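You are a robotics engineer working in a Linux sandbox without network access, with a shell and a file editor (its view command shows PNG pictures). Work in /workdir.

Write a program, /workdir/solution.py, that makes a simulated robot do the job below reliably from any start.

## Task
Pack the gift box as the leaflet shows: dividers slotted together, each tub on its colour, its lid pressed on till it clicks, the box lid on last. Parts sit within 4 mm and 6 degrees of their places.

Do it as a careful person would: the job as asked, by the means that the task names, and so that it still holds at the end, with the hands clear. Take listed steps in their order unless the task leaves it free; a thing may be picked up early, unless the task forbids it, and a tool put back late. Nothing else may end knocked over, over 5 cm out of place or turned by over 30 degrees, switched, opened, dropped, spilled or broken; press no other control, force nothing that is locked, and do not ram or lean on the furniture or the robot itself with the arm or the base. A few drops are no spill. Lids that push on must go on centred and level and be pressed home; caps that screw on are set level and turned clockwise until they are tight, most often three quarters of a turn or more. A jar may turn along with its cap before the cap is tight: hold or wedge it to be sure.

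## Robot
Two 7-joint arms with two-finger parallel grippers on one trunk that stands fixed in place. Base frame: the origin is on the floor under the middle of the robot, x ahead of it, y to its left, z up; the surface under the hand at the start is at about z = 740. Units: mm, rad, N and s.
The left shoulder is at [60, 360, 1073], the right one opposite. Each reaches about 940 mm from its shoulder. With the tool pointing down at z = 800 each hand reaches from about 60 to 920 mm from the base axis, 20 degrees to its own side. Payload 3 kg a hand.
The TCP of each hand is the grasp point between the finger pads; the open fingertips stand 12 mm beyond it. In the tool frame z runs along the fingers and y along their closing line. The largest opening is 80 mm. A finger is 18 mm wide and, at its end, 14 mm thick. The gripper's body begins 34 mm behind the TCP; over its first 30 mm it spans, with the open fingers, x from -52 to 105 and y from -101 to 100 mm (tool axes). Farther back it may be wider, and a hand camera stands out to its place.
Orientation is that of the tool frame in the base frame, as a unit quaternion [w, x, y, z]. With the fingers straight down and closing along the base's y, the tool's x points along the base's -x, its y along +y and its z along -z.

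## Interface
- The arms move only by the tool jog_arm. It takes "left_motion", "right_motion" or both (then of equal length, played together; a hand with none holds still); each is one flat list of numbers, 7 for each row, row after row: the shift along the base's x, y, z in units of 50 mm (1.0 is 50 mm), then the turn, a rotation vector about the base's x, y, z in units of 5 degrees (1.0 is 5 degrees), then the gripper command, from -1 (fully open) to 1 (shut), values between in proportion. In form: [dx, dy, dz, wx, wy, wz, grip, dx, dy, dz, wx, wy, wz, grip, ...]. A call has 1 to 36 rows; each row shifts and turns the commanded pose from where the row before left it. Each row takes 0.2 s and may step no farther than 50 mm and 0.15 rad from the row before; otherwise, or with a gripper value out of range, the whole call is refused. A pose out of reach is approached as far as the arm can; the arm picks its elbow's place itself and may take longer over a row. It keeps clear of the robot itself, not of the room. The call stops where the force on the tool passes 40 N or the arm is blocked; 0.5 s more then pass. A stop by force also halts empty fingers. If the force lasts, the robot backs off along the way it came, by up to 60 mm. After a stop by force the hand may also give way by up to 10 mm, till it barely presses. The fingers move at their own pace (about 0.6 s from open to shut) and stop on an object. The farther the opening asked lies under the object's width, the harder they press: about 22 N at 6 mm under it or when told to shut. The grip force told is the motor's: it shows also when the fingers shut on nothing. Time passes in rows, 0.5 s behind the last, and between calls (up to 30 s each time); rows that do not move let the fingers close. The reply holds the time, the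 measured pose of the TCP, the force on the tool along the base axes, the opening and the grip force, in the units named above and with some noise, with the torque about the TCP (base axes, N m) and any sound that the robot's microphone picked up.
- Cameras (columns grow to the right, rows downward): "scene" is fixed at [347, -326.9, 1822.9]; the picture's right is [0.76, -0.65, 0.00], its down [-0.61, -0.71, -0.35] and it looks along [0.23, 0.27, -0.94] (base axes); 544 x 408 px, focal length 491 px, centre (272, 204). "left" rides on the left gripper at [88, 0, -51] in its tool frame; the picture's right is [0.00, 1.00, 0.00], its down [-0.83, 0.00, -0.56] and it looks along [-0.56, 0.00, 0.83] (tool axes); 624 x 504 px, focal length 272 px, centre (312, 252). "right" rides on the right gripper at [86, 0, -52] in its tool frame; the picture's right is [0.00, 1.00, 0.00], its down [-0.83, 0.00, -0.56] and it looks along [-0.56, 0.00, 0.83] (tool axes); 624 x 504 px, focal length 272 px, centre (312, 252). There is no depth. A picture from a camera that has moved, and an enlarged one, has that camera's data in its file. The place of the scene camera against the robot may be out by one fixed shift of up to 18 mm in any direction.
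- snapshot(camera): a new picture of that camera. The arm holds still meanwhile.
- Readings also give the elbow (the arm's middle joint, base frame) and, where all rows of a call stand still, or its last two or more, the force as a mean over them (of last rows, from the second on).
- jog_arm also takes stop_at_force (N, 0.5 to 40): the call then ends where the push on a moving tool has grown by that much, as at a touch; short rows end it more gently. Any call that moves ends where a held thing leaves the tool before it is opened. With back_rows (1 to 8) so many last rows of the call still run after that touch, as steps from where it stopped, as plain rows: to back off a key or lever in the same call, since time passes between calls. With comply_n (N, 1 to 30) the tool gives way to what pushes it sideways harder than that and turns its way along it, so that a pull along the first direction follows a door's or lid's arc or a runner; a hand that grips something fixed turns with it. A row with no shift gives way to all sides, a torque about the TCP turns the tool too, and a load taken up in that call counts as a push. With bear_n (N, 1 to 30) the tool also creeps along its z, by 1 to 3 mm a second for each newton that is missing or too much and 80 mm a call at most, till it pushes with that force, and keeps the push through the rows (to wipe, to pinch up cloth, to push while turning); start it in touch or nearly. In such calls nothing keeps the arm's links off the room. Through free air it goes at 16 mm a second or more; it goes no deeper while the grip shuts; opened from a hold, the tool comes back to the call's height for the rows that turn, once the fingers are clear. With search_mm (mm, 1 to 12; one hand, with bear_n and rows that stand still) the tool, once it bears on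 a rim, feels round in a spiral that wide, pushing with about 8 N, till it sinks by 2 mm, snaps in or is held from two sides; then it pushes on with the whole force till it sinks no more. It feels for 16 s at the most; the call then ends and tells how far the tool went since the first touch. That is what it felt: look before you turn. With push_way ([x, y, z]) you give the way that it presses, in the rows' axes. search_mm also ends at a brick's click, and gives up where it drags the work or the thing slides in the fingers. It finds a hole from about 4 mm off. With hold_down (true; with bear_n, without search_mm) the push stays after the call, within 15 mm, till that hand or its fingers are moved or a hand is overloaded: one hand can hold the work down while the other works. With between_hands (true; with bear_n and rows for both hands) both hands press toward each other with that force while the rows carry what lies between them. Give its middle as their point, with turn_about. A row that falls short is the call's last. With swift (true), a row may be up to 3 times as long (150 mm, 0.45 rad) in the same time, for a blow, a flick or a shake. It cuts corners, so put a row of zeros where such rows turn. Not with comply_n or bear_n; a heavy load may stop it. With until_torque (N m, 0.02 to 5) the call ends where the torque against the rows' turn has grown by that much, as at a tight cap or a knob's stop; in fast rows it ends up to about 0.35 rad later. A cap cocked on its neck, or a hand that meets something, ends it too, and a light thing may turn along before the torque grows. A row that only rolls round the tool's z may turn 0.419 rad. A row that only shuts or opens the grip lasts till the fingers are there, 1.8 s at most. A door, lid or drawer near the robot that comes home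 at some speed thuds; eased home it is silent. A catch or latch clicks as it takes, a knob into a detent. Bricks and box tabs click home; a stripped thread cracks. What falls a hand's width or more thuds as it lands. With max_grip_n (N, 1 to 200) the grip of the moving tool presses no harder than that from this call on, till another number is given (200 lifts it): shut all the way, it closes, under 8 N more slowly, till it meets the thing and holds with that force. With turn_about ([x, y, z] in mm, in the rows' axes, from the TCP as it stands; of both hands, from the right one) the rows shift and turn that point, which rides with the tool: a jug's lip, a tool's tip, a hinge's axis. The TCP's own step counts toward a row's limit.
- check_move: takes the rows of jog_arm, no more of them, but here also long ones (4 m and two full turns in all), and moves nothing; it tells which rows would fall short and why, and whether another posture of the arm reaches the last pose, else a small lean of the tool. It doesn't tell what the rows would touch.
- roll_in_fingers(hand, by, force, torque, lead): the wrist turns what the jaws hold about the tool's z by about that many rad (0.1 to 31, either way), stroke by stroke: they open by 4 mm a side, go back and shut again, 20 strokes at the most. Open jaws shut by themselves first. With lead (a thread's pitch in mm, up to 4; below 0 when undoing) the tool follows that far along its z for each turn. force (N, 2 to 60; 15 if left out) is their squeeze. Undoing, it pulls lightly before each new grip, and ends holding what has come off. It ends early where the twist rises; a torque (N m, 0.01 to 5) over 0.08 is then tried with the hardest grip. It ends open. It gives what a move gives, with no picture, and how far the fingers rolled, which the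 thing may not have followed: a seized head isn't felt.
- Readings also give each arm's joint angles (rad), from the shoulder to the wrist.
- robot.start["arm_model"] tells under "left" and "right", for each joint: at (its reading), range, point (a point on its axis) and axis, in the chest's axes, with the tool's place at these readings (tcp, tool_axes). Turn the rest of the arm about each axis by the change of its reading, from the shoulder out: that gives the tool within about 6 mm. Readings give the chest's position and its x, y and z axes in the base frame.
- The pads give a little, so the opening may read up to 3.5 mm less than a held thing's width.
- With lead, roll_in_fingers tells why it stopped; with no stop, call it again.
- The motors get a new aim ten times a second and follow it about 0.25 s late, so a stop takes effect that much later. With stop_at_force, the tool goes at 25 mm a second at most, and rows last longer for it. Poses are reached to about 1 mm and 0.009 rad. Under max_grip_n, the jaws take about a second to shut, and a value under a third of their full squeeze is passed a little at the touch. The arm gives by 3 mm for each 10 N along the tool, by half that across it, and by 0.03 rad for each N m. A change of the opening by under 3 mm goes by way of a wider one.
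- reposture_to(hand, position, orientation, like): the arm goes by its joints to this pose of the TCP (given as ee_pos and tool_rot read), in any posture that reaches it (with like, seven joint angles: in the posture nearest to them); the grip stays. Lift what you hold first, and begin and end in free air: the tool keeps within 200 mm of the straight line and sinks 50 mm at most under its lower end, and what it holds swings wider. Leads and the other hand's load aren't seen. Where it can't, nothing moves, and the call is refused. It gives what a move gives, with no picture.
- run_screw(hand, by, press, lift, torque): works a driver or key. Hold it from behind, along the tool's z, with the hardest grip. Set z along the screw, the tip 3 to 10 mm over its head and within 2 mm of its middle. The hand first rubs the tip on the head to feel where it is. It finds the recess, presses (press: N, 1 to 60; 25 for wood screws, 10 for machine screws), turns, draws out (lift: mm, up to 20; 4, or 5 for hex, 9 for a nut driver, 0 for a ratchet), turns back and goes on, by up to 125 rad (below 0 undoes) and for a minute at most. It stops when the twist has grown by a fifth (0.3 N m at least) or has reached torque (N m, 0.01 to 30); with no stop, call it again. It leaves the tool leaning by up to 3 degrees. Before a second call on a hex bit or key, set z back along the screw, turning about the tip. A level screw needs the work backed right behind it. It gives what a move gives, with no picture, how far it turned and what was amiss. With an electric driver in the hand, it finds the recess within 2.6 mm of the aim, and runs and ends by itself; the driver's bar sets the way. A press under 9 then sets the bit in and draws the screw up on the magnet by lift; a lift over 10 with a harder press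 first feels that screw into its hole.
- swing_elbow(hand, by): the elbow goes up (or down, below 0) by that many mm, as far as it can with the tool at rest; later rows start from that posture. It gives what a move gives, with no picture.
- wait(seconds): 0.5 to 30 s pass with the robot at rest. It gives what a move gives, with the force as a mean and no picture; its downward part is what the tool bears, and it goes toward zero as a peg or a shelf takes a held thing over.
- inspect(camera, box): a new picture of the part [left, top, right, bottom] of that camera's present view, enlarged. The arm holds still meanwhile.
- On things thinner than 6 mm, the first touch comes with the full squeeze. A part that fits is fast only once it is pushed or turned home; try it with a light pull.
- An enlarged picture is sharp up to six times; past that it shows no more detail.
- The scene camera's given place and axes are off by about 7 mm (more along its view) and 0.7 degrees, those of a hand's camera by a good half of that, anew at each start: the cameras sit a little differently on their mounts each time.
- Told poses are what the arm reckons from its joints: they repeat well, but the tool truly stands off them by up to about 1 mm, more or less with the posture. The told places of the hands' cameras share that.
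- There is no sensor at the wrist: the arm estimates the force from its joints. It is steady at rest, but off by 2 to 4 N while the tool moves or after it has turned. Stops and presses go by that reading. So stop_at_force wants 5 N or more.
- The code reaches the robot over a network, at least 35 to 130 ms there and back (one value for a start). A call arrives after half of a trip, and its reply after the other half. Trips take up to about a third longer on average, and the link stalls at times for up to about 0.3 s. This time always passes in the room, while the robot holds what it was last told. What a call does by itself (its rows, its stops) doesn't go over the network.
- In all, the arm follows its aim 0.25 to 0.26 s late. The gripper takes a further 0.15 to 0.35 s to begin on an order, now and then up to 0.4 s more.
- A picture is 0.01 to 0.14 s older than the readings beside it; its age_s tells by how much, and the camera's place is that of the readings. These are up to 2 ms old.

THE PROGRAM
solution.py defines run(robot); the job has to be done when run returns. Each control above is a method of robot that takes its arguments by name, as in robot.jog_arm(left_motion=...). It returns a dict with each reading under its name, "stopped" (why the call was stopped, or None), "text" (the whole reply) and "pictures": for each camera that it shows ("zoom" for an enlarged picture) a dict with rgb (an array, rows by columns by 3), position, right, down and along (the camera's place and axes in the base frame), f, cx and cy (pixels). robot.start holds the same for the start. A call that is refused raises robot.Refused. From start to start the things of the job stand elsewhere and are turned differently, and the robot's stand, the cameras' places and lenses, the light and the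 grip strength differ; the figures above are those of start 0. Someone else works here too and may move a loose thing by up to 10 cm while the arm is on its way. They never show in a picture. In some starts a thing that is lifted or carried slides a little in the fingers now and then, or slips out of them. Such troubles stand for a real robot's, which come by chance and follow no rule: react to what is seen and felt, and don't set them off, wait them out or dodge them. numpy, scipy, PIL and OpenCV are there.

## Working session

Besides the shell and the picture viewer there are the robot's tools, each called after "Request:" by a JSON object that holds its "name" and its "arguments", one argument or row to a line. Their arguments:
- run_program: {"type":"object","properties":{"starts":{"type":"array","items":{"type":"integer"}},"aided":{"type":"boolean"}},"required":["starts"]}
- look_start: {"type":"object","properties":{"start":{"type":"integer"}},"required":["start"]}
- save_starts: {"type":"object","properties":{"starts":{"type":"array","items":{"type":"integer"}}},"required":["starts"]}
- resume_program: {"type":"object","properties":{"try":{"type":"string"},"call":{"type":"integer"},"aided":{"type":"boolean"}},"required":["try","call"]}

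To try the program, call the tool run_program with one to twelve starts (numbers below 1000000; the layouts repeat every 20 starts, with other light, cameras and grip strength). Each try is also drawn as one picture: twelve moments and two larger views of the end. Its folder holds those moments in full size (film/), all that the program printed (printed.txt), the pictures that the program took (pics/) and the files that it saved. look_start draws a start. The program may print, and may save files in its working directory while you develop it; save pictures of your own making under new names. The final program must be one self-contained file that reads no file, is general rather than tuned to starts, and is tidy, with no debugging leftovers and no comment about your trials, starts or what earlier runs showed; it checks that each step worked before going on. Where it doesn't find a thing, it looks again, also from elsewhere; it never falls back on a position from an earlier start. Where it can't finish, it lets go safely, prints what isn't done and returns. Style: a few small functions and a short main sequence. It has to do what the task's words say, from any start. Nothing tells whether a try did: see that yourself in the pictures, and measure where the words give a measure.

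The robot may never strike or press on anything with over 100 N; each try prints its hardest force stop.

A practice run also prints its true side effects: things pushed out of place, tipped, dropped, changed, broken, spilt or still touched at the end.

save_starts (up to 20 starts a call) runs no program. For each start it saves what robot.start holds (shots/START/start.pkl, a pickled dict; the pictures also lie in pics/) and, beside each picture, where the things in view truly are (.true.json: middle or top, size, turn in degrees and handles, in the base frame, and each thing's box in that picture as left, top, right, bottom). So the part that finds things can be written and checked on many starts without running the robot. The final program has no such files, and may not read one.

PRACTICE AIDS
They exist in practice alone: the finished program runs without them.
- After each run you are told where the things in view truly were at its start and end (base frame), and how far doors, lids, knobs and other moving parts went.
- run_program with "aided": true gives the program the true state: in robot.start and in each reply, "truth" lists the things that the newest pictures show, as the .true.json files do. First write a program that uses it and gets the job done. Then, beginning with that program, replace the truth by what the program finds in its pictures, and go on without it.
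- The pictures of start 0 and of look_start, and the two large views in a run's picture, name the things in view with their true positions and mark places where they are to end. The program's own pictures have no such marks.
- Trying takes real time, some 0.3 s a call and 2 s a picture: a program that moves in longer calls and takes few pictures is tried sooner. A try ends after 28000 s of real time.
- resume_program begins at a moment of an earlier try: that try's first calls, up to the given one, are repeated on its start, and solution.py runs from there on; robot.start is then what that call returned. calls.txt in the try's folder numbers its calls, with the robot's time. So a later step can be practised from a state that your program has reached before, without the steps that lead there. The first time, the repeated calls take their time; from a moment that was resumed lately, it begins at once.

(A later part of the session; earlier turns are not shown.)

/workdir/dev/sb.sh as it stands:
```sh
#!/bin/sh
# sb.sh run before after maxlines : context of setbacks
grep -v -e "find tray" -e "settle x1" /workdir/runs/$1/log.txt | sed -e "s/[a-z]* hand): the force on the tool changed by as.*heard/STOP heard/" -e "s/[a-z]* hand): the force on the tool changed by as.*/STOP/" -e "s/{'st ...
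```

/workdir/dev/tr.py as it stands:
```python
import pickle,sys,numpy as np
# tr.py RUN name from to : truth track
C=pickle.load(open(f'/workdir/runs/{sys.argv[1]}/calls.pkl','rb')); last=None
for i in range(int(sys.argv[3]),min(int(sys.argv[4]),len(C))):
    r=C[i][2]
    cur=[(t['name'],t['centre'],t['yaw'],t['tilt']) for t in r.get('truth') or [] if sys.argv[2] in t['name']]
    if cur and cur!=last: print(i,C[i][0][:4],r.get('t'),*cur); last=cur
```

```bash
cd /workdir && grep -n -e "^==" -e "^!!" runs/032_start3/log.txt | tr '\n' ' ' | cut -c1-1500; echo; grep -v -e "find tray" -e "settle x1" runs/032_start3/log.txt | grep -n -B14 -A22 "max_grip_n.: 200} *$" | grep -v snapshot | awk '/w 79|w 0.0|w [0-4][0-9]\./' | head; python dev/stat.py 032
```

```text
1:== get_ready call 0 34:== pack_divider long divider  call 21 50:== confirm call 39 55:== pack_divider short divider  call 43 70:== confirm call 62 75:== pack_divider short divider  call 66 90:== confirm call 85 95:== pack_tub call 89 115:== confirm call 107 119:== pack_tub call 109 138:== confirm call 125 142:== pack_tub call 127 160:== confirm call 143 164:== pack_tub call 145 181:== confirm call 161 185:== pack_tub call 163 201:== confirm call 179 205:== pack_tub call 181 221:== confirm call 198 225:== close_tub pistachio call 200 243:== confirm call 219 247:== close_tub walnut call 221 265:== confirm call 239 269:== close_tub almond call 241 287:== confirm call 259 291:== close_tub date call 261 309:== confirm call 279 313:== close_tub cashew call 281 345:== confirm call 314 349:== close_tub raisin call 316 367:== confirm call 336 371:== close_box call 338 387:== confirm call 356 

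33-    mount -1.87 2.18 0.98 -0.274 -0.02 0.12 box [655.  -80.7 740. ] 7.02 err [ 0.  -0.7  0. ] dyaw 0.0 ttilt 0
41-  #27 t=56.4 left [817.9, 269.9, 770.0] F [0.1, 0.5, 0.0] w 19.6 {'stop_at_force': 8} 
59-  #50 t=102.8 left [750.3, 236.7, 772.0] F [1.2, -0.2, 1.2] w 20.0 {'stop_at_force': 8} 
77-  #73 t=149.2 left [784.8, 237.4, 771.5] F [-1.7, -1.2, -0.2] w 19.7 {'stop_at_force': 8} 
278-  #283 t=527.7 right [616.1, -420.8, 1060.0] F [-0.7, -1.3, 0.7] w 79.9 reposture_to 
286:  #289 t=539.5 right [652.8, -415.6, 758.2] F [0.9, 0.5, -0.4] w 0.0 {'max_grip_n': 200} 
287-  #294 t=549.2 left [546.2, 89.4, 1061.0] F [-0.6, -1.0, -1.3] w 79.6 reposture_to 
335-  #344 t=639.0 right [833.9, -367.4, 792.2] F [0.0, 0.2, -0.1] w 39.8 {'stop_at_force': 8} 
336:  #345 t=640.5 right [833.9, -367.4, 792.1] F [1.0, -0.5, 0.2] w 21.6 {'max_grip_n': 200} 
341-  #352 t=657.4 right [657.2, -80.8, 807.4] F [0.8, -1.1, 1.1] w 21.6 {'stop_at_force': 7} ight hand): the force on the tool changed by as mu
SLIDE 032_start0 55 short divider [-0.8  0.2 -3.4] tilt 1.3 m 0.65
SLIDE 032_start0 359 box lid [ 0.4  0.3 -5.5] tilt 0.2 m 0.75
SLIDE 032_start18 32 long divider [ -2.1  -0.  -11.1] tilt 7.4 m 0.76
SLIDE 032_start18 55 short divider [ -1.2   0.3 -11.8] tilt 8.6 m 0.63
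SLIDE 032_start7 33 long divider [-2.7  0.6 -2. ] tilt 1.2 m 0.56
as_held box lid        n=  6 m 0.71/0.74 tilt [0.2 0.6] mvxy [0.6 0.8 0.9] mvz [-5.5 -0.3  0. ] exy [0.9 1.5 1.8] ez [-1.3 -0.3  0. ]
as_held long divider   n=  6 m 0.56/0.72 tilt [1.1 7.4] mvxy [1.  2.4 2.8] mvz [-11.1  -1.3  -0.1] exy [0.7 0.9 1. ] ez [-1.5 -1.1 -0.3]
as_held short divider  n= 12 m 0.61/0.74 tilt [0.8 8.6] mvxy [0.7 1.2 1.2] mvz [-11.8  -0.9   2.1] exy [0.5 1.2 1.5] ez [-1.7 -0.3  2.4]
as_held tub            n= 36 m 0.54/0.70 tilt [0.5 1. ] mvxy [0.7 1.2 2. ] mvz [-2.2 -0.1  1.1] exy [0.7 1.4 2.1] ez [-0.9 -0.3  0.6]
as_held tub lid        n= 36 m 0.67/0.78 tilt [0.9 1.6] mvxy [0.6 1.1 1.7] mvz [0.  0.6 1.9] exy [0.9 1.3 1.6] ez [0.  0.2 1.3]
calibratebox            n= 36 m 0.75/0.83 tilt [0.4 0.6] mvxy [0.3 0.8 0.9] mvz [-0.1  0.9  3.1] exy [ 3.7  6.7 13.6] ez [-11.1  -1.1   7.3]
confirm box lid        n=  6 m 0.72/0.72 tilt [0.3 0.6] mvxy [0.8 0.9 0.9] mvz [-0.6 -0.1  0.8] exy [0.9 1.4 1.7] ez [-1.3 -0.6  0.3]
confirm long divider   n=  6 m 0.63/0.71 tilt [0.2 0.4] mvxy [0.4 0.7 0.7] mvz [-0.6 -0.3  0.3] exy [0.8 1.4 1.6] ez [-1.  -0.5  0. ]
confirm short divider  n= 12 m 0.60/0.69 tilt [0.3 0.8] mvxy [0.3 0.7 0.9] mvz [-1.1 -0.5  1.6] exy [0.7 0.9 1.3] ez [-1.7 -0.7  1.7]
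confirm tub            n= 36 m 0.69/0.82 tilt [0.3 1. ] mvxy [0.7 1.4 2.2] mvz [-0.4  0.3  0.8] exy [0.7 1.  1.3] ez [-0.8  0.   0.4]
confirm tub lid        n= 36 m 0.77/0.89 tilt [0.8 1.2] mvxy [0.9 1.9 2.3] mvz [0.  0.5 1.2] exy [0.7 1.4 1.9] ez [-0.2  0.3  0.9]
find_boxbox            n= 84 m 0.33/0.75 tilt [0.1 0.3] mvxy [ 4.8 10.  13.8] mvz [-11.3  -2.6   5. ] exy [ 5.3 17.9 24.8] ez [-11.3  -2.3   5. ]
fitted  box            n=188 m 0.46/0.74 tilt [0. 0.] mvxy [0.3 1.  2.7] mvz [-0.4  0.   0.3] exy [0.8 1.3 2.9] ez [-0.8 -0.2  0.3]
place   tub            n= 36 m 0.77/0.85 tilt [0. 0.] mvxy [0.7 2.  2.5] mvz [0.  0.1 0.2] exy [0.9 1.4 1.7] ez [-0.4 -0.1  0.2]
sight   box lid        n=  6 m 0.75/0.79 tilt [0. 0.] mvxy [0.8 1.3 1.6] mvz [-0.2 -0.1  0.1] exy [1.2 1.7 2.2] ez [0.4 0.6 0.7]
sight   long divider   n=  6 m 0.77/0.84 tilt [1.1 1.3] mvxy [1.6 2.  2.2] mvz [0. 0. 0.] exy [0.7 1.3 1.7] ez [-0.7 -0.5 -0.3]
sight   short divider  n= 12 m 0.79/0.86 tilt [0.8 1.3] mvxy [0.7 0.8 1. ] mvz [0. 0. 0.] exy [0.8 1.4 1.7] ez [0.1 0.3 0.6]
sight   tub            n= 37 m 0.10/0.75 tilt [0. 0.] mvxy [0.9 1.4 1.9] mvz [-0.2  0.   0.1] exy [0.6 1.2 1.5] ez [-0.3 -0.1  0. ]
sight   tub lid        n= 40 m 0.74/0.87 tilt [0. 0.] mvxy [1.  1.4 1.6] mvz [-0.2  0.   0.3] exy [0.9 1.6 1.9] ez [-0.7 -0.5 -0.2]
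```

```bash
cd /workdir && sed -n 313,345p runs/032_start3/log.txt | cut -c1-170; python dev/tr.py 032_start3 "tub lid" 281 305 | cut -c1-400
```

```text
== close_tub cashew call 281
  #283 t=527.7 right [616.1, -420.8, 1060.0] F [-0.7, -1.3, 0.7] w 79.9 reposture_to 
  #284 snapshot {'camera': 'right'}
    find tray [ 613. -340.    0.]
    find tub lid [ 573. -263.    0.] [ 654. -416.    0.]
    find box lid [ 833. -367.   -7.]
  #286 snapshot {'camera': 'right'}
    fit sight tub lid m=0.83 at [ 653.3 -414.8  744.1] h=45.0 tilt=0.0 moved [1.1 0.9 0.1] err [ 0.3  1.2 -0.4] ttilt 0 0.0s
    pick tub lid [ 653.3 -414.8  744.1] yaw 45 lean 0.0
    settle x1 [ 0.08 -0.5  -0.4  -0.03  0.36  0.08] goal [ 653.3 -414.8  780.1]
  #288 t=537.3 right [652.9, -415.6, 758.2] F [0.2, 0.9, -1.2] w 61.0 {'stop_at_force': 8} 
  #289 t=539.5 right [652.8, -415.6, 758.2] F [0.9, 0.5, -0.4] w 0.0 {'max_grip_n': 200} 
  #294 t=549.2 left [546.2, 89.4, 1061.0] F [-0.6, -1.0, -1.3] w 79.6 reposture_to 
  #295 snapshot {'camera': 'left'}
    fit fitted box m=0.72 at [656.6 -81.4 740.2] h=7.2 tilt=0.0 moved [ 0.4 -0.9 -0. ] err [ 0.6 -0.4  0.2] dyaw 0.2 ttilt 0 0.0s
  #298 snapshot {'camera': 'right'}
    find tray [ 613. -341.   -0.]
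    find tub lid [ 613. -350.    0.] [ 573. -263.   -0.]
    find box lid [ 833. -368.   -7.]
  #300 snapshot {'camera': 'right'}
    fit sight tub lid m=0.78 at [ 612.7 -349.6  744. ] h=45.0 tilt=0.0 moved [0.5 0.9 0. ] err [-0.3  0.4 -0.5] ttilt 0 0.0s
    pick tub lid [ 612.7 -349.6  744. ] yaw 45 lean 0.0
    settle x1 [-0.01  0.27 -0.36 -0.02 -0.26 -0.03] goal [ 612.7 -349.6  780. ]
  #302 t=564.2 right [613.2, -349.5, 757.3] F [0.6, -1.5, -0.1] w 60.6 {'stop_at_force': 8} 
  #303 t=566.2 right [613.3, -349.6, 757.3] F [0.0, -1.3, 0.0] w 52.2 {'max_grip_n': 200} 
  #306 snapshot {'camera': 'right'}
    fit as_held tub lid m=0.76 at [699.5  13.9 837.5] h=52.2 tilt=1.0 moved [-0.1  0.6  1.4] err [-0.5  1.   1. ] ttilt 0 0.1s
    fit fitted box m=0.62 at [656.1 -80.4 740.2] h=7.2 tilt=0.0 moved [-0.4  1.1 -0. ] err [0.1 0.6 0.2] dyaw 0.2 ttilt 0 0.0s
    fit place cashew tub m=0.80 at [680.6  -7.6 744.3] h=-37.8 tilt=0.0 moved [-1.2  0.4  0.1] err [0.6 0.4 0.2] ttilt 0 0.0s
    settle x1 [-0.14 -0.09 -0.79  0.18  0.25  0.02] goal [681.   -8.1 809.3]
  #308 t=578.3 right [681.1, -7.4, 792.7] F [-0.8, -0.9, 0.3] w 52.2 {'stop_at_force': 7} ight hand): the force on the tool changed by as mu
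  #309 t=579.9 right [680.5, -8.0, 791.5] F [2.5, 1.5, 14.1] w 52.2 {'stop_at_force': 30}  heard: snap
== confirm call 314
281 snap None ('tub lid', [624.0, -86.0, 784.0], 98.0, 0) ('tub lid', [698.0, -143.0, 784.0], 107.0, 0) ('tub lid', [653.0, -416.0, 750.0], 90.0, 0) ('tub lid', [573.0, -264.0, 750.0], 90.0, 0) ('tub lid', [632.0, -154.0, 784.0], 107.0, 0)
287 jog_ 534.8 ('tub lid', [624.0, -86.0, 784.0], 98.0, 0) ('tub lid', [698.0, -143.0, 784.0], 107.0, 0) ('tub lid', [613.0, -350.0, 750.0], 91.0, 0) ('tub lid', [573.0, -264.0, 750.0], 90.0, 0) ('tub lid', [632.0, -154.0, 784.0], 107.0, 0)
304 jog_ 568.0 ('tub lid', [624.0, -86.0, 784.0], 98.0, 0) ('tub lid', [698.0, -143.0, 784.0], 107.0, 0) ('tub lid', [613.0, -350.0, 812.0], 91.0, 0) ('tub lid', [573.0, -264.0, 750.0], 90.0, 0) ('tub lid', [632.0, -154.0, 784.0], 107.0, 0)
```

Request:
{"name": "run_program", "arguments": {
  "starts": [40,41,42,43,44,45,46,47,48,49,50,51]
}}

```text
start 40: the program ran to its end; ended at 713 s after 380 calls; force stops 0; side effects: none; picture: runs/033_start40/film.png
truly, at the start (base frame, mm): gift box middle [578.0, -20.0, 755.0], turned -90.0 degrees; long divider middle [714.0, 265.0, 761.0], turned -84.0 degrees; short divider middle [680.0, 262.0, 761.0], turned -84.0 degrees; short divider middle [646.0, 259.0, 761.0], turned -84.0 degrees; cashew tub middle [466.0, 260.0, 765.0], turned -85.0 degrees; almond tub middle [437.0, -82.0, 761.0], turned 24.0 degrees; pistachio tub middle [539.0, 343.0, 765.0], turned -45.0 degrees; raisin tub middle [541.0, 172.0, 765.0], turned -76.0 degrees; date tub middle [454.0, 338.0, 765.0], turned -99.0 degrees; walnut tub middle [433.0, 25.0, 761.0], turned 58.0 degrees; gift box lid middle [728.0, -320.0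, 767.0], turned -100.0 degrees; tub lid middle [553.0, -203.0, 750.0], turned 68.0 degrees; tub lid middle [557.0, -289.0, 750.0], turned 95.0 degrees; tub lid middle [563.0, -365.0, 750.0], turned 95.0 degrees; tub lid middle [456.0, -209.0, 750.0], turned -99.0 degrees; tub lid middle [477.0, -295.0, 750.0], turned 95.0 degrees
truly, at the end (base frame, mm): gift box middle [578.0, -21.0, 755.0], turned -90.0 degrees; gift box lid middle [579.0, -21.0, 783.0], turned -90.0 degrees; card holder middle [680.0, 262.0, 748.0], turned -85.0 degrees; tub tray middle [505.0, 263.0, 746.0], turned -85.0 degrees; lid tray middle [517.0, -292.0, 746.0], turned -85.0 degrees
The gift box is packed.

start 41: the program ran to its end; ended at 787 s after 403 calls; force stops 0; side effects: none; picture: runs/033_start41/film.png
truly, at the start (base frame, mm): gift box middle [557.0, -15.0, 755.0], turned -84.0 degrees; long divider middle [713.0, 262.0, 761.0], turned -89.0 degrees; short divider middle [679.0, 261.0, 761.0], turned -89.0 degrees; short divider middle [645.0, 261.0, 761.0], turned -89.0 degrees; cashew tub middle [473.0, 250.0, 765.0], turned -90.0 degrees; almond tub middle [422.0, 5.0, 761.0], turned -49.0 degrees; pistachio tub middle [553.0, 326.0, 765.0], turned -50.0 degrees; raisin tub middle [500.0, 165.0, 765.0], turned 176.0 degrees; date tub middle [553.0, 250.0, 765.0], turned -10.0 degrees; walnut tub middle [451.0, 401.0, 761.0], turned -73.0 degrees; gift box lid middle [705.0, -320.0, 767.0], turned -90.0 degrees; tub lid middle [552.0, -213.0, 750.0], turned 90.0 degrees; tub lid middle [552.0, -289.0, 750.0], turned 90.0 degrees; tub lid middle [552.0, -365.0, 750.0], turned 90.0 degrees; tub lid middle [472.0, -214.0, 750.0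], turned 90.0 degrees; tub lid middle [472.0, -290.0, 750.0], turned 90.0 degrees
truly, at the end (base frame, mm): gift box middle [558.0, -15.0, 755.0], turned -84.0 degrees; gift box lid middle [558.0, -16.0, 783.0], turned -85.0 degrees; card holder middle [677.0, 261.0, 748.0], turned -90.0 degrees; lid tray middle [512.0, -290.0, 746.0], turned -90.0 degrees; tub tray middle [513.0, 250.0, 746.0], turned -90.0 degrees
Setback: the left hand was stopped: stopped in row 6 (left hand): the held thing left the tool; the commanded pose is now the measured one
Setback: the left hand was stopped: stopped in row 15 (left hand): the held thing left the tool; the commanded pose is now the measured one
The gift box is packed.

start 42: the program ran to its end; ended at 670 s after 362 calls; force stops 0; side effects: none; picture: runs/033_start42/film.png
truly, at the start (base frame, mm): gift box middle [618.0, -12.0, 755.0], turned -91.0 degrees; long divider middle [767.0, 250.0, 761.0], turned -90.0 degrees; short divider middle [733.0, 250.0, 761.0], turned -90.0 degrees; short divider middle [699.0, 250.0, 761.0], turned -90.0 degrees; cashew tub middle [491.0, -42.0, 761.0], turned 114.0 degrees; almond tub middle [538.0, 457.0, 761.0], turned 131.0 degrees; pistachio tub middle [544.0, 158.0, 765.0], turned 11.0 degrees; raisin tub middle [509.0, 239.0, 765.0], turned -163.0 degrees; date tub middle [500.0, 82.0, 761.0], turned -86.0 degrees; walnut tub middle [561.0, 334.0, 765.0], turned -24.0 degrees; gift box lid middle [772.0, -325.0, 767.0], turned -101.0 degrees; tub lid middle [599.0, -214.0, 750.0], turned 91.0 degrees; tub lid middle [600.0, -290.0, 750.0], turned 91.0 degrees; tub lid middle [601.0, -366.0, 750.0], turned 91.0 degrees; tub lid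 middle [519.0, -216.0, 750.0], turned 91.0 degrees; tub lid middle [520.0, -292.0, 750.0], turned 91.0 degrees
truly, at the end (base frame, mm): gift box middle [618.0, -15.0, 755.0], turned -91.0 degrees; gift box lid middle [617.0, -15.0, 783.0], turned -91.0 degrees; lid tray middle [560.0, -291.0, 746.0], turned -89.0 degrees; tub tray middle [563.0, 250.0, 746.0], turned -90.0 degrees; card holder middle [731.0, 250.0, 748.0], turned -91.0 degrees
Setback: the raisin tub is not where it was
Setback: no raisin tub is to be seen
The gift box is packed.

start 43: the program ran to its end; ended at 651 s after 348 calls; force stops 0; side effects: none; picture: runs/033_start43/film.png
truly, at the start (base frame, mm): gift box middle [655.0, -80.0, 755.0], turned -83.0 degrees; long divider middle [817.0, 200.0, 761.0], turned -90.0 degrees; short divider middle [783.0, 200.0, 761.0], turned -90.0 degrees; short divider middle [749.0, 200.0, 761.0], turned -90.0 degrees; cashew tub middle [570.0, 242.0, 765.0], turned 20.0 degrees; almond tub middle [682.0, 176.0, 765.0], turned -161.0 degrees; pistachio tub middle [677.0, 264.0, 765.0], turned -72.0 degrees; raisin tub middle [590.0, 102.0, 765.0], turned -29.0 degrees; date tub middle [523.0, -35.0, 761.0], turned 103.0 degrees; walnut tub middle [647.0, 364.0, 761.0], turned 153.0 degrees; gift box lid middle [834.0, -367.0, 767.0], turned -97.0 degrees; tub lid middle [653.0, -264.0, 750.0], turned 90.0 degrees; tub lid middle [653.0, -340.0, 750.0], turned 90.0 degrees; tub lid middle [653.0, -416.0, 750.0], turned 90.0 degrees; tub lid middle [573.0, -264.0, 750.0], turned 90.0 degrees; tub lid middle [573.0, -340.0, 750.0], turned 90.0 degrees
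truly, at the end (base frame, mm): gift box middle [656.0, -81.0, 755.0], turned -83.0 degrees; gift box lid middle [656.0, -81.0, 783.0], turned -83.0 degrees; tub tray middle [628.0, 179.0, 746.0], turned -89.0 degrees; lid tray middle [613.0, -340.0, 746.0], turned -90.0 degrees; card holder middle [783.0, 200.0, 748.0], turned -90.0 degrees
The gift box is packed.

start 44: the program ran to its end; ended at 684 s after 372 calls; force stops 0; side effects: none; picture: runs/033_start44/film.png
truly, at the start (base frame, mm): gift box middle [528.0, -70.0, 755.0], turned -90.0 degrees; long divider middle [658.0, 208.0, 761.0], turned -86.0 degrees; short divider middle [624.0, 205.0, 761.0], turned -86.0 degrees; short divider middle [591.0, 203.0, 761.0], turned -86.0 degrees; cashew tub middle [398.0, -106.0, 761.0], turned -153.0 degrees; almond tub middle [336.0, -9.0, 761.0], turned -35.0 degrees; pistachio tub middle [466.0, 363.0, 761.0], turned 27.0 degrees; raisin tub middle [495.0, 223.0, 765.0], turned -4.0 degrees; date tub middle [509.0, 120.0, 765.0], turned 141.0 degrees; walnut tub middle [424.0, 107.0, 765.0], turned -125.0 degrees; gift box lid middle [650.0, -346.0, 767.0], turned -86.0 degrees; tub lid middle [503.0, -264.0, 750.0], turned 90.0 degrees; tub lid middle [503.0, -340.0, 750.0], turned 90.0 degrees; tub lid middle [493.0, -415.0, 750.0], turned 12.0 degrees; tub lid middle [423.0, -264.0, 750.0], turned 90.0 degrees; tub lid middle [423.0, -340.0, 750.0], turned 90.0 degrees
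truly, at the end (base frame, mm): gift box middle [529.0, -72.0, 755.0], turned -90.0 degrees; gift box lid middle [530.0, -72.0, 783.0], turned -89.0 degrees; card holder middle [624.0, 205.0, 748.0], turned -87.0 degrees; tub tray middle [463.0, 200.0, 746.0], turned -90.0 degrees; lid tray middle [463.0, -340.0, 746.0], turned -90.0 degrees
Setback: the long divider is not seen in its place
Setback: the walnut tub is not where it was
The gift box is packed.

start 45: the program ran to its end; ended at 684 s after 354 calls; force stops 0; side effects: none; picture: runs/033_start45/film.png
truly, at the start (base frame, mm): gift box middle [628.0, -20.0, 755.0], turned -90.0 degrees; long divider middle [759.0, 267.0, 761.0], turned -86.0 degrees; short divider middle [725.0, 265.0, 761.0], turned -86.0 degrees; short divider middle [691.0, 262.0, 761.0], turned -86.0 degrees; cashew tub middle [523.0, 250.0, 765.0], turned -90.0 degrees; almond tub middle [507.0, 330.0, 765.0], turned 137.0 degrees; pistachio tub middle [610.0, 402.0, 761.0], turned 165.0 degrees; raisin tub middle [490.0, 72.0, 761.0], turned 104.0 degrees; date tub middle [603.0, 250.0, 765.0], turned -10.0 degrees; walnut tub middle [493.0, 417.0, 761.0], turned -168.0 degrees; gift box lid middle [750.0, -303.0, 767.0], turned -89.0 degrees; tub lid middle [603.0, -214.0, 750.0], turned 90.0 degrees; tub lid middle [603.0, -290.0, 750.0], turned 90.0 degrees; tub lid middle [603.0, -366.0, 750.0], turned 90.0 degrees; tub lid middle [523.0, -214.0, 750.0], turned 90.0 degrees; tub lid middle [523.0, -290.0, 750.0], turned 90.0 degrees
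truly, at the end (base frame, mm): gift box middle [629.0, -21.0, 755.0], turned -90.0 degrees; gift box lid middle [628.0, -21.0, 783.0], turned -90.0 degrees; tub tray middle [563.0, 250.0, 746.0], turned -90.0 degrees; lid tray middle [563.0, -290.0, 746.0], turned -90.0 degrees; card holder middle [725.0, 265.0, 748.0], turned -86.0 degrees
Setback: the tub lid is not where it was
The gift box is packed.

start 46: the program ran to its end; ended at 670 s after 363 calls; force stops 0; side effects: none; picture: runs/033_start46/film.png
truly, at the start (base frame, mm): gift box middle [610.0, -107.0, 755.0], turned -91.0 degrees; long divider middle [758.0, 184.0, 761.0], turned -86.0 degrees; short divider middle [724.0, 181.0, 761.0], turned -86.0 degrees; short divider middle [690.0, 178.0, 761.0], turned -86.0 degrees; cashew tub middle [525.0, 318.0, 761.0], turned 134.0 degrees; almond tub middle [479.0, -17.0, 761.0], turned 113.0 degrees; pistachio tub middle [603.0, 226.0, 765.0], turned -50.0 degrees; raisin tub middle [444.0, -139.0, 761.0], turned -56.0 degrees; date tub middle [603.0, 150.0, 765.0], turned -10.0 degrees; walnut tub middle [506.0, 79.0, 765.0], turned 6.0 degrees; gift box lid middle [759.0, -420.0, 767.0], turned -87.0 degrees; tub lid middle [603.0, -314.0, 750.0], turned 90.0 degrees; tub lid middle [603.0, -390.0, 750.0], turned 90.0 degrees; tub lid middle [603.0, -466.0, 750.0], turned 90.0 degrees; tub lid middle [523.0, -314.0, 750.0], turned 90.0 degrees; tub lid middle [523.0, -390.0, 750.0], turned 90.0 degrees
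truly, at the end (base frame, mm): gift box middle [609.0, -108.0, 755.0], turned -91.0 degrees; gift box lid middle [610.0, -108.0, 783.0], turned -91.0 degrees; lid tray middle [563.0, -390.0, 746.0], turned -90.0 degrees; tub tray middle [563.0, 150.0, 746.0], turned -90.0 degrees; card holder middle [724.0, 181.0, 748.0], turned -86.0 degrees
Setback: the fingers missed the tub lid
The gift box is packed.

start 47: the program ran to its end; ended at 634 s after 343 calls; force stops 0; side effects: none; picture: runs/033_start47/film.png
truly, at the start (base frame, mm): gift box middle [671.0, -32.0, 755.0], turned -90.0 degrees; long divider middle [821.0, 275.0, 761.0], turned -89.0 degrees; short divider middle [787.0, 275.0, 761.0], turned -89.0 degrees; short divider middle [753.0, 275.0, 761.0], turned -89.0 degrees; cashew tub middle [570.0, 302.0, 765.0], turned 79.0 degrees; almond tub middle [551.0, 64.0, 761.0], turned 8.0 degrees; pistachio tub middle [653.0, 326.0, 765.0], turned -50.0 degrees; raisin tub middle [573.0, 174.0, 765.0], turned -30.0 degrees; date tub middle [664.0, 185.0, 765.0], turned -147.0 degrees; walnut tub middle [664.0, 418.0, 761.0], turned -119.0 degrees; gift box lid middle [836.0, -343.0, 767.0], turned -102.0 degrees; tub lid middle [653.0, -214.0, 750.0], turned 90.0 degrees; tub lid middle [653.0, -290.0, 750.0], turned 90.0 degrees; tub lid middle [653.0, -366.0, 750.0], turned 90.0 degrees; tub lid middle [573.0, -214.0, 750.0], turned 90.0 degrees; tub lid middle [573.0, -290.0, 750.0], turned 90.0 degrees
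truly, at the end (base frame, mm): gift box middle [673.0, -32.0, 755.0], turned -89.0 degrees; gift box lid middle [674.0, -32.0, 783.0], turned -89.0 degrees; tub tray middle [613.0, 250.0, 746.0], turned -90.0 degrees; lid tray middle [613.0, -290.0, 746.0], turned -90.0 degrees; card holder middle [787.0, 275.0, 748.0], turned -89.0 degrees
The gift box is packed.

start 48: the program ran to its end; ended at 684 s after 370 calls; force stops 0; side effects: none; picture: runs/033_start48/film.png
truly, at the start (base frame, mm): gift box middle [631.0, -27.0, 755.0], turned -89.0 degrees; long divider middle [767.0, 250.0, 761.0], turned -90.0 degrees; short divider middle [733.0, 250.0, 761.0], turned -90.0 degrees; short divider middle [699.0, 250.0, 761.0], turned -90.0 degrees; cashew tub middle [501.0, 282.0, 765.0], turned 38.0 degrees; almond tub middle [547.0, 168.0, 765.0], turned 26.0 degrees; pistachio tub middle [611.0, 411.0, 761.0], turned -104.0 degrees; raisin tub middle [490.0, 16.0, 761.0], turned 147.0 degrees; date tub middle [607.0, 268.0, 765.0], turned -94.0 degrees; walnut tub middle [507.0, 413.0, 761.0], turned -3.0 degrees; gift box lid middle [793.0, -332.0, 767.0], turned -71.0 degrees; tub lid middle [603.0, -197.0, 750.0], turned -53.0 degrees; tub lid middle [603.0, -290.0, 750.0], turned 90.0 degrees; tub lid middle [603.0, -366.0, 750.0], turned 90.0 degrees; tub lid middle [523.0, -214.0, 750.0], turned 90.0 degrees; tub lid middle [523.0, -290.0, 750.0], turned 90.0 degrees
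truly, at the end (base frame, mm): gift box middle [631.0, -28.0, 755.0], turned -89.0 degrees; gift box lid middle [630.0, -27.0, 783.0], turned -89.0 degrees; tub tray middle [560.0, 239.0, 746.0], turned -82.0 degrees; lid tray middle [563.0, -290.0, 746.0], turned -90.0 degrees; card holder middle [734.0, 250.0, 748.0], turned -91.0 degrees
The gift box is packed.

start 49: the program ran to its end; ended at 703 s after 359 calls; force stops 0; side effects: none; picture: runs/033_start49/film.png
truly, at the start (base frame, mm): gift box middle [660.0, -23.0, 755.0], turned -85.0 degrees; long divider middle [817.0, 250.0, 761.0], turned -90.0 degrees; short divider middle [783.0, 250.0, 761.0], turned -90.0 degrees; short divider middle [749.0, 250.0, 761.0], turned -90.0 degrees; cashew tub middle [573.0, 250.0, 765.0], turned -90.0 degrees; almond tub middle [653.0, 174.0, 765.0], turned -70.0 degrees; pistachio tub middle [594.0, 321.0, 765.0], turned -14.0 degrees; raisin tub middle [573.0, 174.0, 765.0], turned -30.0 degrees; date tub middle [532.0, 8.0, 761.0], turned -17.0 degrees; walnut tub middle [692.0, 410.0, 761.0], turned -160.0 degrees; gift box lid middle [815.0, -289.0, 767.0], turned -90.0 degrees; tub lid middle [652.0, -215.0, 750.0], turned 93.0 degrees; tub lid middle [657.0, -290.0, 750.0], turned 93.0 degrees; tub lid middle [662.0, -366.0, 750.0], turned 93.0 degrees; tub lid middle [573.0, -219.0, 750.0], turned 93.0 degrees; tub lid middle [577.0, -295.0, 750.0], turned 93.0 degrees
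truly, at the end (base frame, mm): gift box middle [661.0, -23.0, 755.0], turned -85.0 degrees; gift box lid middle [661.0, -23.0, 783.0], turned -85.0 degrees; tub tray middle [613.0, 250.0, 746.0], turned -90.0 degrees; lid tray middle [617.0, -293.0, 746.0], turned -87.0 degrees; card holder middle [783.0, 250.0, 748.0], turned -90.0 degrees
Setback: the fingers missed the tub lid
The gift box is packed.

start 50: the program ran to its end; ended at 679 s after 347 calls; force stops 0; side effects: none; picture: runs/033_start50/film.png
truly, at the start (base frame, mm): gift box middle [619.0, -21.0, 755.0], turned -89.0 degrees; long divider middle [767.0, 250.0, 761.0], turned -90.0 degrees; short divider middle [733.0, 250.0, 761.0], turned -90.0 degrees; short divider middle [699.0, 250.0, 761.0], turned -90.0 degrees; cashew tub middle [497.0, 253.0, 765.0], turned -107.0 degrees; almond tub middle [493.0, 416.0, 761.0], turned 10.0 degrees; pistachio tub middle [585.0, 320.0, 765.0], turned -49.0 degrees; raisin tub middle [507.0, 167.0, 765.0], turned -29.0 degrees; date tub middle [481.0, 31.0, 761.0], turned -166.0 degrees; walnut tub middle [677.0, 483.0, 761.0], turned -94.0 degrees; gift box lid middle [786.0, -340.0, 767.0], turned -90.0 degrees; tub lid middle [603.0, -214.0, 750.0], turned 90.0 degrees; tub lid middle [603.0, -290.0, 750.0], turned 90.0 degrees; tub lid middle [603.0, -366.0, 750.0], turned 90.0 degrees; tub lid middle [523.0, -214.0, 750.0], turned 90.0 degrees; tub lid middle [523.0, -290.0, 750.0], turned 90.0 degrees
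truly, at the end (base frame, mm): gift box middle [619.0, -23.0, 755.0], turned -90.0 degrees; gift box lid middle [619.0, -24.0, 783.0], turned -90.0 degrees; lid tray middle [563.0, -290.0, 746.0], turned -90.0 degrees; tub tray middle [546.0, 244.0, 746.0], turned -89.0 degrees; card holder middle [733.0, 250.0, 748.0], turned -90.0 degrees
The gift box is packed.

start 51: the program ran to its end; ended at 702 s after 371 calls; force stops 0; side effects: none; picture: runs/033_start51/film.png
truly, at the start (base frame, mm): gift box middle [566.0, -87.0, 755.0], turned -88.0 degrees; long divider middle [720.0, 229.0, 761.0], turned -93.0 degrees; short divider middle [686.0, 231.0, 761.0], turned -93.0 degrees; short divider middle [652.0, 233.0, 761.0], turned -93.0 degrees; cashew tub middle [436.0, 16.0, 761.0], turned -113.0 degrees; almond tub middle [553.0, 124.0, 765.0], turned -70.0 degrees; pistachio tub middle [552.0, 362.0, 761.0], turned 137.0 degrees; raisin tub middle [473.0, 124.0, 765.0], turned -30.0 degrees; date tub middle [483.0, 226.0, 765.0], turned 60.0 degrees; walnut tub middle [426.0, 363.0, 761.0], turned -156.0 degrees; gift box lid middle [723.0, -358.0, 767.0], turned -82.0 degrees; tub lid middle [553.0, -264.0, 750.0], turned 90.0 degrees; tub lid middle [553.0, -340.0, 750.0], turned 90.0 degrees; tub lid middle [553.0, -416.0, 750.0], turned 90.0 degrees; tub lid middle [473.0, -264.0, 750.0], turned 90.0 degrees; tub lid middle [473.0, -340.0, 750.0], turned 90.0 degrees
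truly, at the end (base frame, mm): gift box middle [570.0, -88.0, 755.0], turned -89.0 degrees; gift box lid middle [572.0, -88.0, 783.0], turned -89.0 degrees; card holder middle [689.0, 231.0, 748.0], turned -94.0 degrees; tub tray middle [513.0, 200.0, 746.0], turned -90.0 degrees; lid tray middle [513.0, -340.0, 746.0], turned -90.0 degrees
The gift box is packed.
```

```bash
cd /workdir; sh dev/sb.sh 033_start42 8 14 60; echo ------; sh dev/sb.sh 033_start44 14 14 32; echo -----; sh dev/sb.sh 033_start41 3 22 70
```

```text
 #183 S'left'}
 fit fitted box m=0.81 at [616.6 -14.4 739.3] h=-1.2 tilt=0.0 moved [0.2 -0.1 0.1] 0.0s
 fit confirm cashew tub m=0.80 at [652.1 53.3 744.1] h=-46.2 tilt=1.1 moved [-0.3 0.3 0.7] 0.0s
== pack_tub call 183
 #185 S'left'}
 find raisin tub [509. 238. 0.]
 #187 S'left'}
 fit sight raisin tub m=0.14 at [504.9 239.1 744. ] h=-45.0 tilt=0.0 moved [-3.5 -2.2 -0. ] 0.2s
!! SETBACK the raisin tub is not where it was
 #190 t=364.2 left [506.4, 155.4, 1059.2] F [-2.0, -2.0, -0.6] w 80.0 reposture_to 
 #191 S'left'}
 fit fitted box m=0.60 at [616.8 -15.7 739.4] h=-1.2 tilt=0.0 moved [0.2 -1.3 0. ] 0.1s
 #193 t=368.1 left [636.5, 334.6, 1058.4] F [-2.2, -4.2, -1.1] w 80.0 reposture_to 
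 #194 S'left'}
!! SETBACK no raisin tub is to be seen
 #197 t=375.4 left [507.6, 154.1, 1058.7] F [-1.1, -1.5, -1.3] w 80.0 reposture_to 
 #198 S'left'}
 fit fitted box m=0.59 at [617. -15.6 739.4] h=-1.2 tilt=0.0 moved [0.2 0.1 0.1] 0.1s
 #200 S'left'}
 find raisin tub [545. 203. -0.]
 #202 S'left'}
 fit sight raisin tub m=0.70 at [543.4 202.5 743.7] h=-45.0 tilt=0.0 moved [-1. -0.6 -0.3] 0.0s
 pick raisin tub [543.4 202.5 743.7] yaw -45 lean 0.0
 #204 t=384.8 left [543.1, 203.4, 782.9] F [-0.4, 0.1, 0.0] w 69.9 f8} 
 #205 t=386.4 left [543.1, 203.5, 782.9] F [-0.3, 0.5, -0.6] w 50.6 {'max_grip_n': 200} 
 #208 S'left'}
 fit as_held raisin tub m=0.61 at [584.5 52.9 802.2] h=-46.2 tilt=0.3 moved [0.6 -0.1 0.7] 0.0s
 fit fitted box m=0.65 at [616.5 -15. 739.5] h=-0.9 tilt=0.0 moved [-0.6 0.6 0. ] 0.0s
 #210 t=396.2 left [583.6, 53.5, 782.8] F [-1.3, 1.2, -0.3] w 50.6 f7} STOP
------
 fit sight long divider m=0.82 at [658.9 209.3 747.7] h=-86.1 tilt=1.3 moved [-0.7 2.3 0. ] 0.0s
 pick long divider [659.2 209.3 747.7] yaw -86 lean 0.0
 #26 t=53.5 left [654.4, 279.9, 770.8] F [-0.2, -0.7, 0.4] w 20.4 f8} 
 #27 t=55.1 left [654.3, 279.9, 770.8] F [-0.2, -0.6, 0.9] w 1.8 {'max_grip_n': 200} 
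 #31 S'left'}
 #32 S'right'}
 fit as_held long divider m=0.83 at [507.8 -70.7 840.2] h=-89.6 tilt=0.7 moved [2. -0.2 -1.3] 0.0s
 fit fitted box m=0.74 at [528.4 -69.2 739.9] h=0.4 tilt=0.0 moved [0.3 0.4 -0.1] 0.0s
 #34 t=71.3 left [529.1, -0.2, 770.7] F [-0.7, 0.1, 1.2] w 1.8 f7} STOP
== confirm call 38
 #41 S'left'}
 #42 S'right'}
 fit fitted box m=0.64 at [528.8 -70.6 739.8] h=0.4 tilt=0.0 moved [0.4 -1.4 -0.1] 0.0s
 fit confirm long divider m=0.27 at [529.4 -70.6 745.5] h=-89.5 tilt=1.1 moved [0.1 0.6 1.6] 0.2s
!! SETBACK the long divider is not seen in its place
 #45 t=85.8 left [600.7, 368.6, 1000.5] F [-1.0, -1.2, 1.2] w 11.8 reposture_to 
 #48 t=94.1 left [418.6, 100.5, 1059.5] F [-1.4, 0.7, 2.1] w 79.8 reposture_to 
 #49 S'left'}
 fit fitted box m=0.75 at [529.4 -71.8 739.7] h=0.3 tilt=0.0 moved [0.6 -1.3 -0.1] 0.0s
 #52 S'left'}
 #53 S'right'}
 fit fitted box m=0.66 at [528.9 -71.1 739.6] h=0.4 tilt=0.0 moved [-0.5 0.8 -0.1] 0.0s
 fit confirm long divider m=0.47 at [530.5 -71. 744.9] h=-88.9 tilt=0.8 moved [-0. 1.5 1.2] 0.2s
== pack_divider short divider call 53
 #56 S'left'}
 find short divider [591. 203. -86.] [625. 205. -86.]
 #58 S'left'}
 fit sight short divider m=0.88 at [590.5 204.9 748.4] h=-86.5 tilt=1.2 moved [-1.7 -0.5 0. ] 0.0s
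 pick short divider [590.8 204.9 748.4] yaw -86 lean 0.0
--
== confirm call 121
 #123 S'left'}
-----
 #99 t=198.9 left [552.5, 326.3, 783.5] F [-0.7, 1.6, 0.8] w 70.0 f8} 
 #100 t=200.8 left [552.8, 326.2, 783.7] F [0.4, 1.5, 2.8] w 50.6 {'max_grip_n': 200} 
 #101 t=202.8 left [552.3, 326.2, 844.7] F [-0.1, 1.8, 0.7] w 0.0 jog_arm ft hand): the held thing left the tool; the comman
!! SETBACK the left hand was stopped: stopped in row 6 (left hand): the held thing left the tool; the commanded pose is now the measured one
 #102 t=204.0 left [552.3, 326.2, 844.7] F [-0.2, 1.5, 0.9] w 0.0 {'max_grip_n': 200} 
 #105 t=211.0 left [447.0, 154.1, 1060.4] F [2.2, 2.0, 0.2] w 80.1 reposture_to 
 #106 S'left'}
 fit fitted box m=0.68 at [557. -16.2 739.7] h=5.3 tilt=0.0 moved [-0. -0.9 -0.1] 0.0s
 #108 S'left'}
 find date tub [555. 249. 0.]
 find cashew tub [474. 250. -0.]
 find walnut tub [453. 400. 0.]
 find almond tub [421. 5. 0.]
 find pistachio tub [553. 324. -0.]
 find raisin tub [501. 164. -0.]
 #110 S'left'}
 #112 S'left'}
 #114 S'left'}
 search pistachio tub [553. 325. 761. 8.] [552. 316. 770. 46.] [551. 305. 784. 83.] [554. 323. 787. 7.] truth [] 10s
 #116 S'left'}
 #118 S'left'}
 #120 S'left'}
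 examine pistachio tub [550.9 324.3 764.5] tilt 5 m=0.65 truth []
 hold usual lean 5 yaw -46 open 70 room 9.0
 pick pistachio tub [552.6 324.3 743.7] yaw -46 lean 0.0
 #124 t=259.8 left [549.0, 324.3, 783.6] F [1.0, -0.9, 0.2] w 70.0 f8} 
--
 #144 t=297.9 left [450.5, 401.7, 779.9] F [-0.2, 0.5, -0.6] w 70.0 f8} 
 #145 t=299.4 left [450.5, 401.6, 779.9] F [0.5, 0.1, -1.0] w 50.4 {'max_grip_n': 200} 
 #147 t=304.7 left [477.6, 230.6, 842.0] F [-0.1, -0.5, -2.0] w 0.0 jog_arm eft hand): the held thing left the tool; the comma
!! SETBACK the left hand was stopped: stopped in row 15 (left hand): the held thing left the tool; the commanded pose is now the measured one
 #148 t=305.9 left [478.1, 232.7, 841.7] F [1.0, 0.7, -2.0] w 0.0 {'max_grip_n': 200} 
 #150 t=310.0 left [600.0, 426.1, 999.8] F [1.8, 1.8, 0.5] w 0.0 reposture_to 
 #152 t=314.2 left [447.2, 155.5, 1059.6] F [3.3, 0.5, -1.4] w 79.6 reposture_to 
 #153 S'left'}
 fit fitted box m=0.69 at [557.1 -16.9 739.5] h=5.2 tilt=0.0 moved [-0.5 -2.8 -0. ] 0.0s
 #155 S'left'}
 find date tub [556. 249. 0.]
 find cashew tub [474. 249. -0.]
 find walnut tub [470. 308. -0.]
 find almond tub [422. 4. 0.]
 find raisin tub [501. 163. 0.]
 #157 S'left'}
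 #159 S'left'}
 #161 S'left'}
 search walnut tub [469. 308. 762. 3.] [470. 308. 774. 4.] [472. 303. 786. 80.] [473. 298. 795. 84.] truth [] 10s
 #163 S'left'}
 #165 S'left'}
 #167 S'left'}
 examine walnut tub [467.2 307.9 764.4] tilt 1 m=0.66 truth []
 hold usual lean 1 yaw -45 open 70 room 9.0
 pick walnut tub [467.1 308.3 743.5] yaw -45 lean 0.0
 #171 t=362.5 left [467.5, 308.1, 783.6] F [0.1, 0.1, -2.1] w 69.7 f8} 
```

```bash
cd /workdir && cat dev/pic.py; python dev/stat.py 033 | cut -c1-120
```

```text
import pickle,sys,cv2,numpy as np
# pic.py RUN:n RUN:n ... -> view/a.png
ims=[];cache={}
for a in sys.argv[1:]:
    r,n=a.split(':'); n=int(n)
    if r not in cache: cache[r]=pickle.load(open(f'/workdir/runs/{r}/calls.pkl','rb'))
    C=cache[r]
    while C[n][0]!='snapshot': n+=1
    im=cv2.imdecode(list(C[n][2]['pictures'].values())[0]['rgb'],1)[::-1,::-1,::-1]
    im=np.ascontiguousarray((255*(im/255)**.75).astype(np.uint8)); cv2.putText(im,f'{r} {n}',(5,495),0,.5,(0,255,0)); ims.append(im)
cols=min(len(ims),2 if len(ims)==4 else 3)
while len(ims)%cols: ims.append(ims[0]*0)
cv2.imwrite('/workdir/view/a.png',np.vstack([np.hstack(ims[i:i+cols]) for i in range(0,len(ims),cols)]))
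SLIDE 033_start41 128 pistachio tub [-0.9 -0.5 -0.7] tilt 3.2 m 0.45
SLIDE 033_start43 56 short divider [ 1.8  0.6 -2.9] tilt 0.3 m 0.74
SLIDE 033_start43 79 short divider [ 1.6  0.4 -2.8] tilt 0.9 m 0.75
MOVED 033_start45 225 tub lid [ 4.1 -3.9  0. ] m 0.05
SLIDE 033_start46 55 short divider [ 1.7 -0.2 -3.3] tilt 0.5 m 0.80
SLIDE 033_start50 33 long divider [-1.8  0.  -3.1] tilt 0.6 m 0.47
SLIDE 033_start51 86 short divider [3.2 1.  6.1] tilt 9.0 m 0.74
SLIDE 033_start51 93 short divider [2.1 0.1 6.7] tilt 7.7 m 0.65
SLIDE 033_start51 250 tub lid [-2.6  0.6  2.8] tilt 2.2 m 0.58
SLIDE 033_start51 255 tub lid [ 1.   0.5 -0.4] tilt 10.7 m 0.52
as_held box lid        n= 12 m 0.64/0.73 tilt [0.3 0.6] mvxy [0.7 1.2 1.6] mvz [-1.2 -0.5  0. ] exy [nan nan nan] ez [na
as_held long divider   n= 12 m 0.47/0.69 tilt [0.6 1.9] mvxy [0.6 1.8 2. ] mvz [-3.1 -1.1  2.9] exy [nan nan nan] ez [na
as_held short divider  n= 26 m 0.60/0.72 tilt [0.7 9. ] mvxy [1.1 1.9 3.4] mvz [-3.3 -1.6  6.7] exy [nan nan nan] ez [na
as_held tub            n= 73 m 0.45/0.70 tilt [0.4 3.2] mvxy [0.6 1.3 1.9] mvz [-2.  -0.1  0.8] exy [nan nan nan] ez [na
as_held tub lid        n= 73 m 0.52/0.77 tilt [ 1.1 10.7] mvxy [0.9 1.4 2.7] mvz [-0.9  0.9  2.8] exy [nan nan nan] ez [
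calibratebox            n= 72 m 0.69/0.81 tilt [0.4 0.9] mvxy [0.4 0.9 1.6] mvz [0.  1.2 3.5] exy [nan nan nan] ez [nan 
confirm box lid        n= 12 m 0.67/0.73 tilt [0.3 0.5] mvxy [0.7 1.1 1.3] mvz [-0.5  0.2  0.5] exy [nan nan nan] ez [na
confirm long divider   n= 13 m 0.27/0.64 tilt [0.3 1.1] mvxy [0.3 0.6 1.5] mvz [-2.   0.1  1.6] exy [nan nan nan] ez [na
confirm short divider  n= 24 m 0.46/0.68 tilt [0.4 1.2] mvxy [0.4 0.6 0.9] mvz [-2.4 -0.2  0.9] exy [nan nan nan] ez [na
confirm tub            n= 73 m 0.67/0.81 tilt [0.3 1.1] mvxy [0.7 1.3 3.1] mvz [-0.3  0.3  1. ] exy [nan nan nan] ez [na
confirm tub lid        n= 72 m 0.77/0.89 tilt [0.8 1.1] mvxy [1.  1.8 2.5] mvz [-0.1  0.6  1.9] exy [nan nan nan] ez [na
find_boxbox            n=168 m 0.25/0.76 tilt [0.1 0.4] mvxy [ 4.4 11.5 14.3] mvz [-11.9  -2.9   5.9] exy [nan nan nan] 
fitted  box            n=387 m 0.45/0.74 tilt [0. 0.] mvxy [0.4 1.2 3. ] mvz [-0.5  0.   0.3] exy [nan nan nan] ez [nan 
place   tub            n= 73 m 0.58/0.83 tilt [0. 0.] mvxy [0.9 1.8 3. ] mvz [-0.1  0.1  0.3] exy [nan nan nan] ez [nan 
sight   box lid        n= 12 m 0.60/0.73 tilt [0. 0.] mvxy [1.  1.5 1.5] mvz [-0.3 -0.1  0.1] exy [nan nan nan] ez [nan 
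sight   long divider   n= 12 m 0.76/0.86 tilt [1.1 1.8] mvxy [1.6 2.3 2.4] mvz [0. 0. 0.] exy [nan nan nan] ez [nan nan 
sight   short divider  n= 24 m 0.75/0.86 tilt [1.1 1.4] mvxy [0.9 1.6 2.4] mvz [0. 0. 0.] exy [nan nan nan] ez [nan nan 
sight   tub            n= 75 m 0.04/0.79 tilt [0. 0.] mvxy [1.2 2.1 4.1] mvz [-0.3 -0.1  0.1] exy [nan nan nan] ez [nan 
sight   tub lid        n= 79 m 0.05/0.88 tilt [0. 0.] mvxy [1.2 2.  5.7] mvz [-0.3  0.   0.4] exy [nan nan nan] ez [nan 
```

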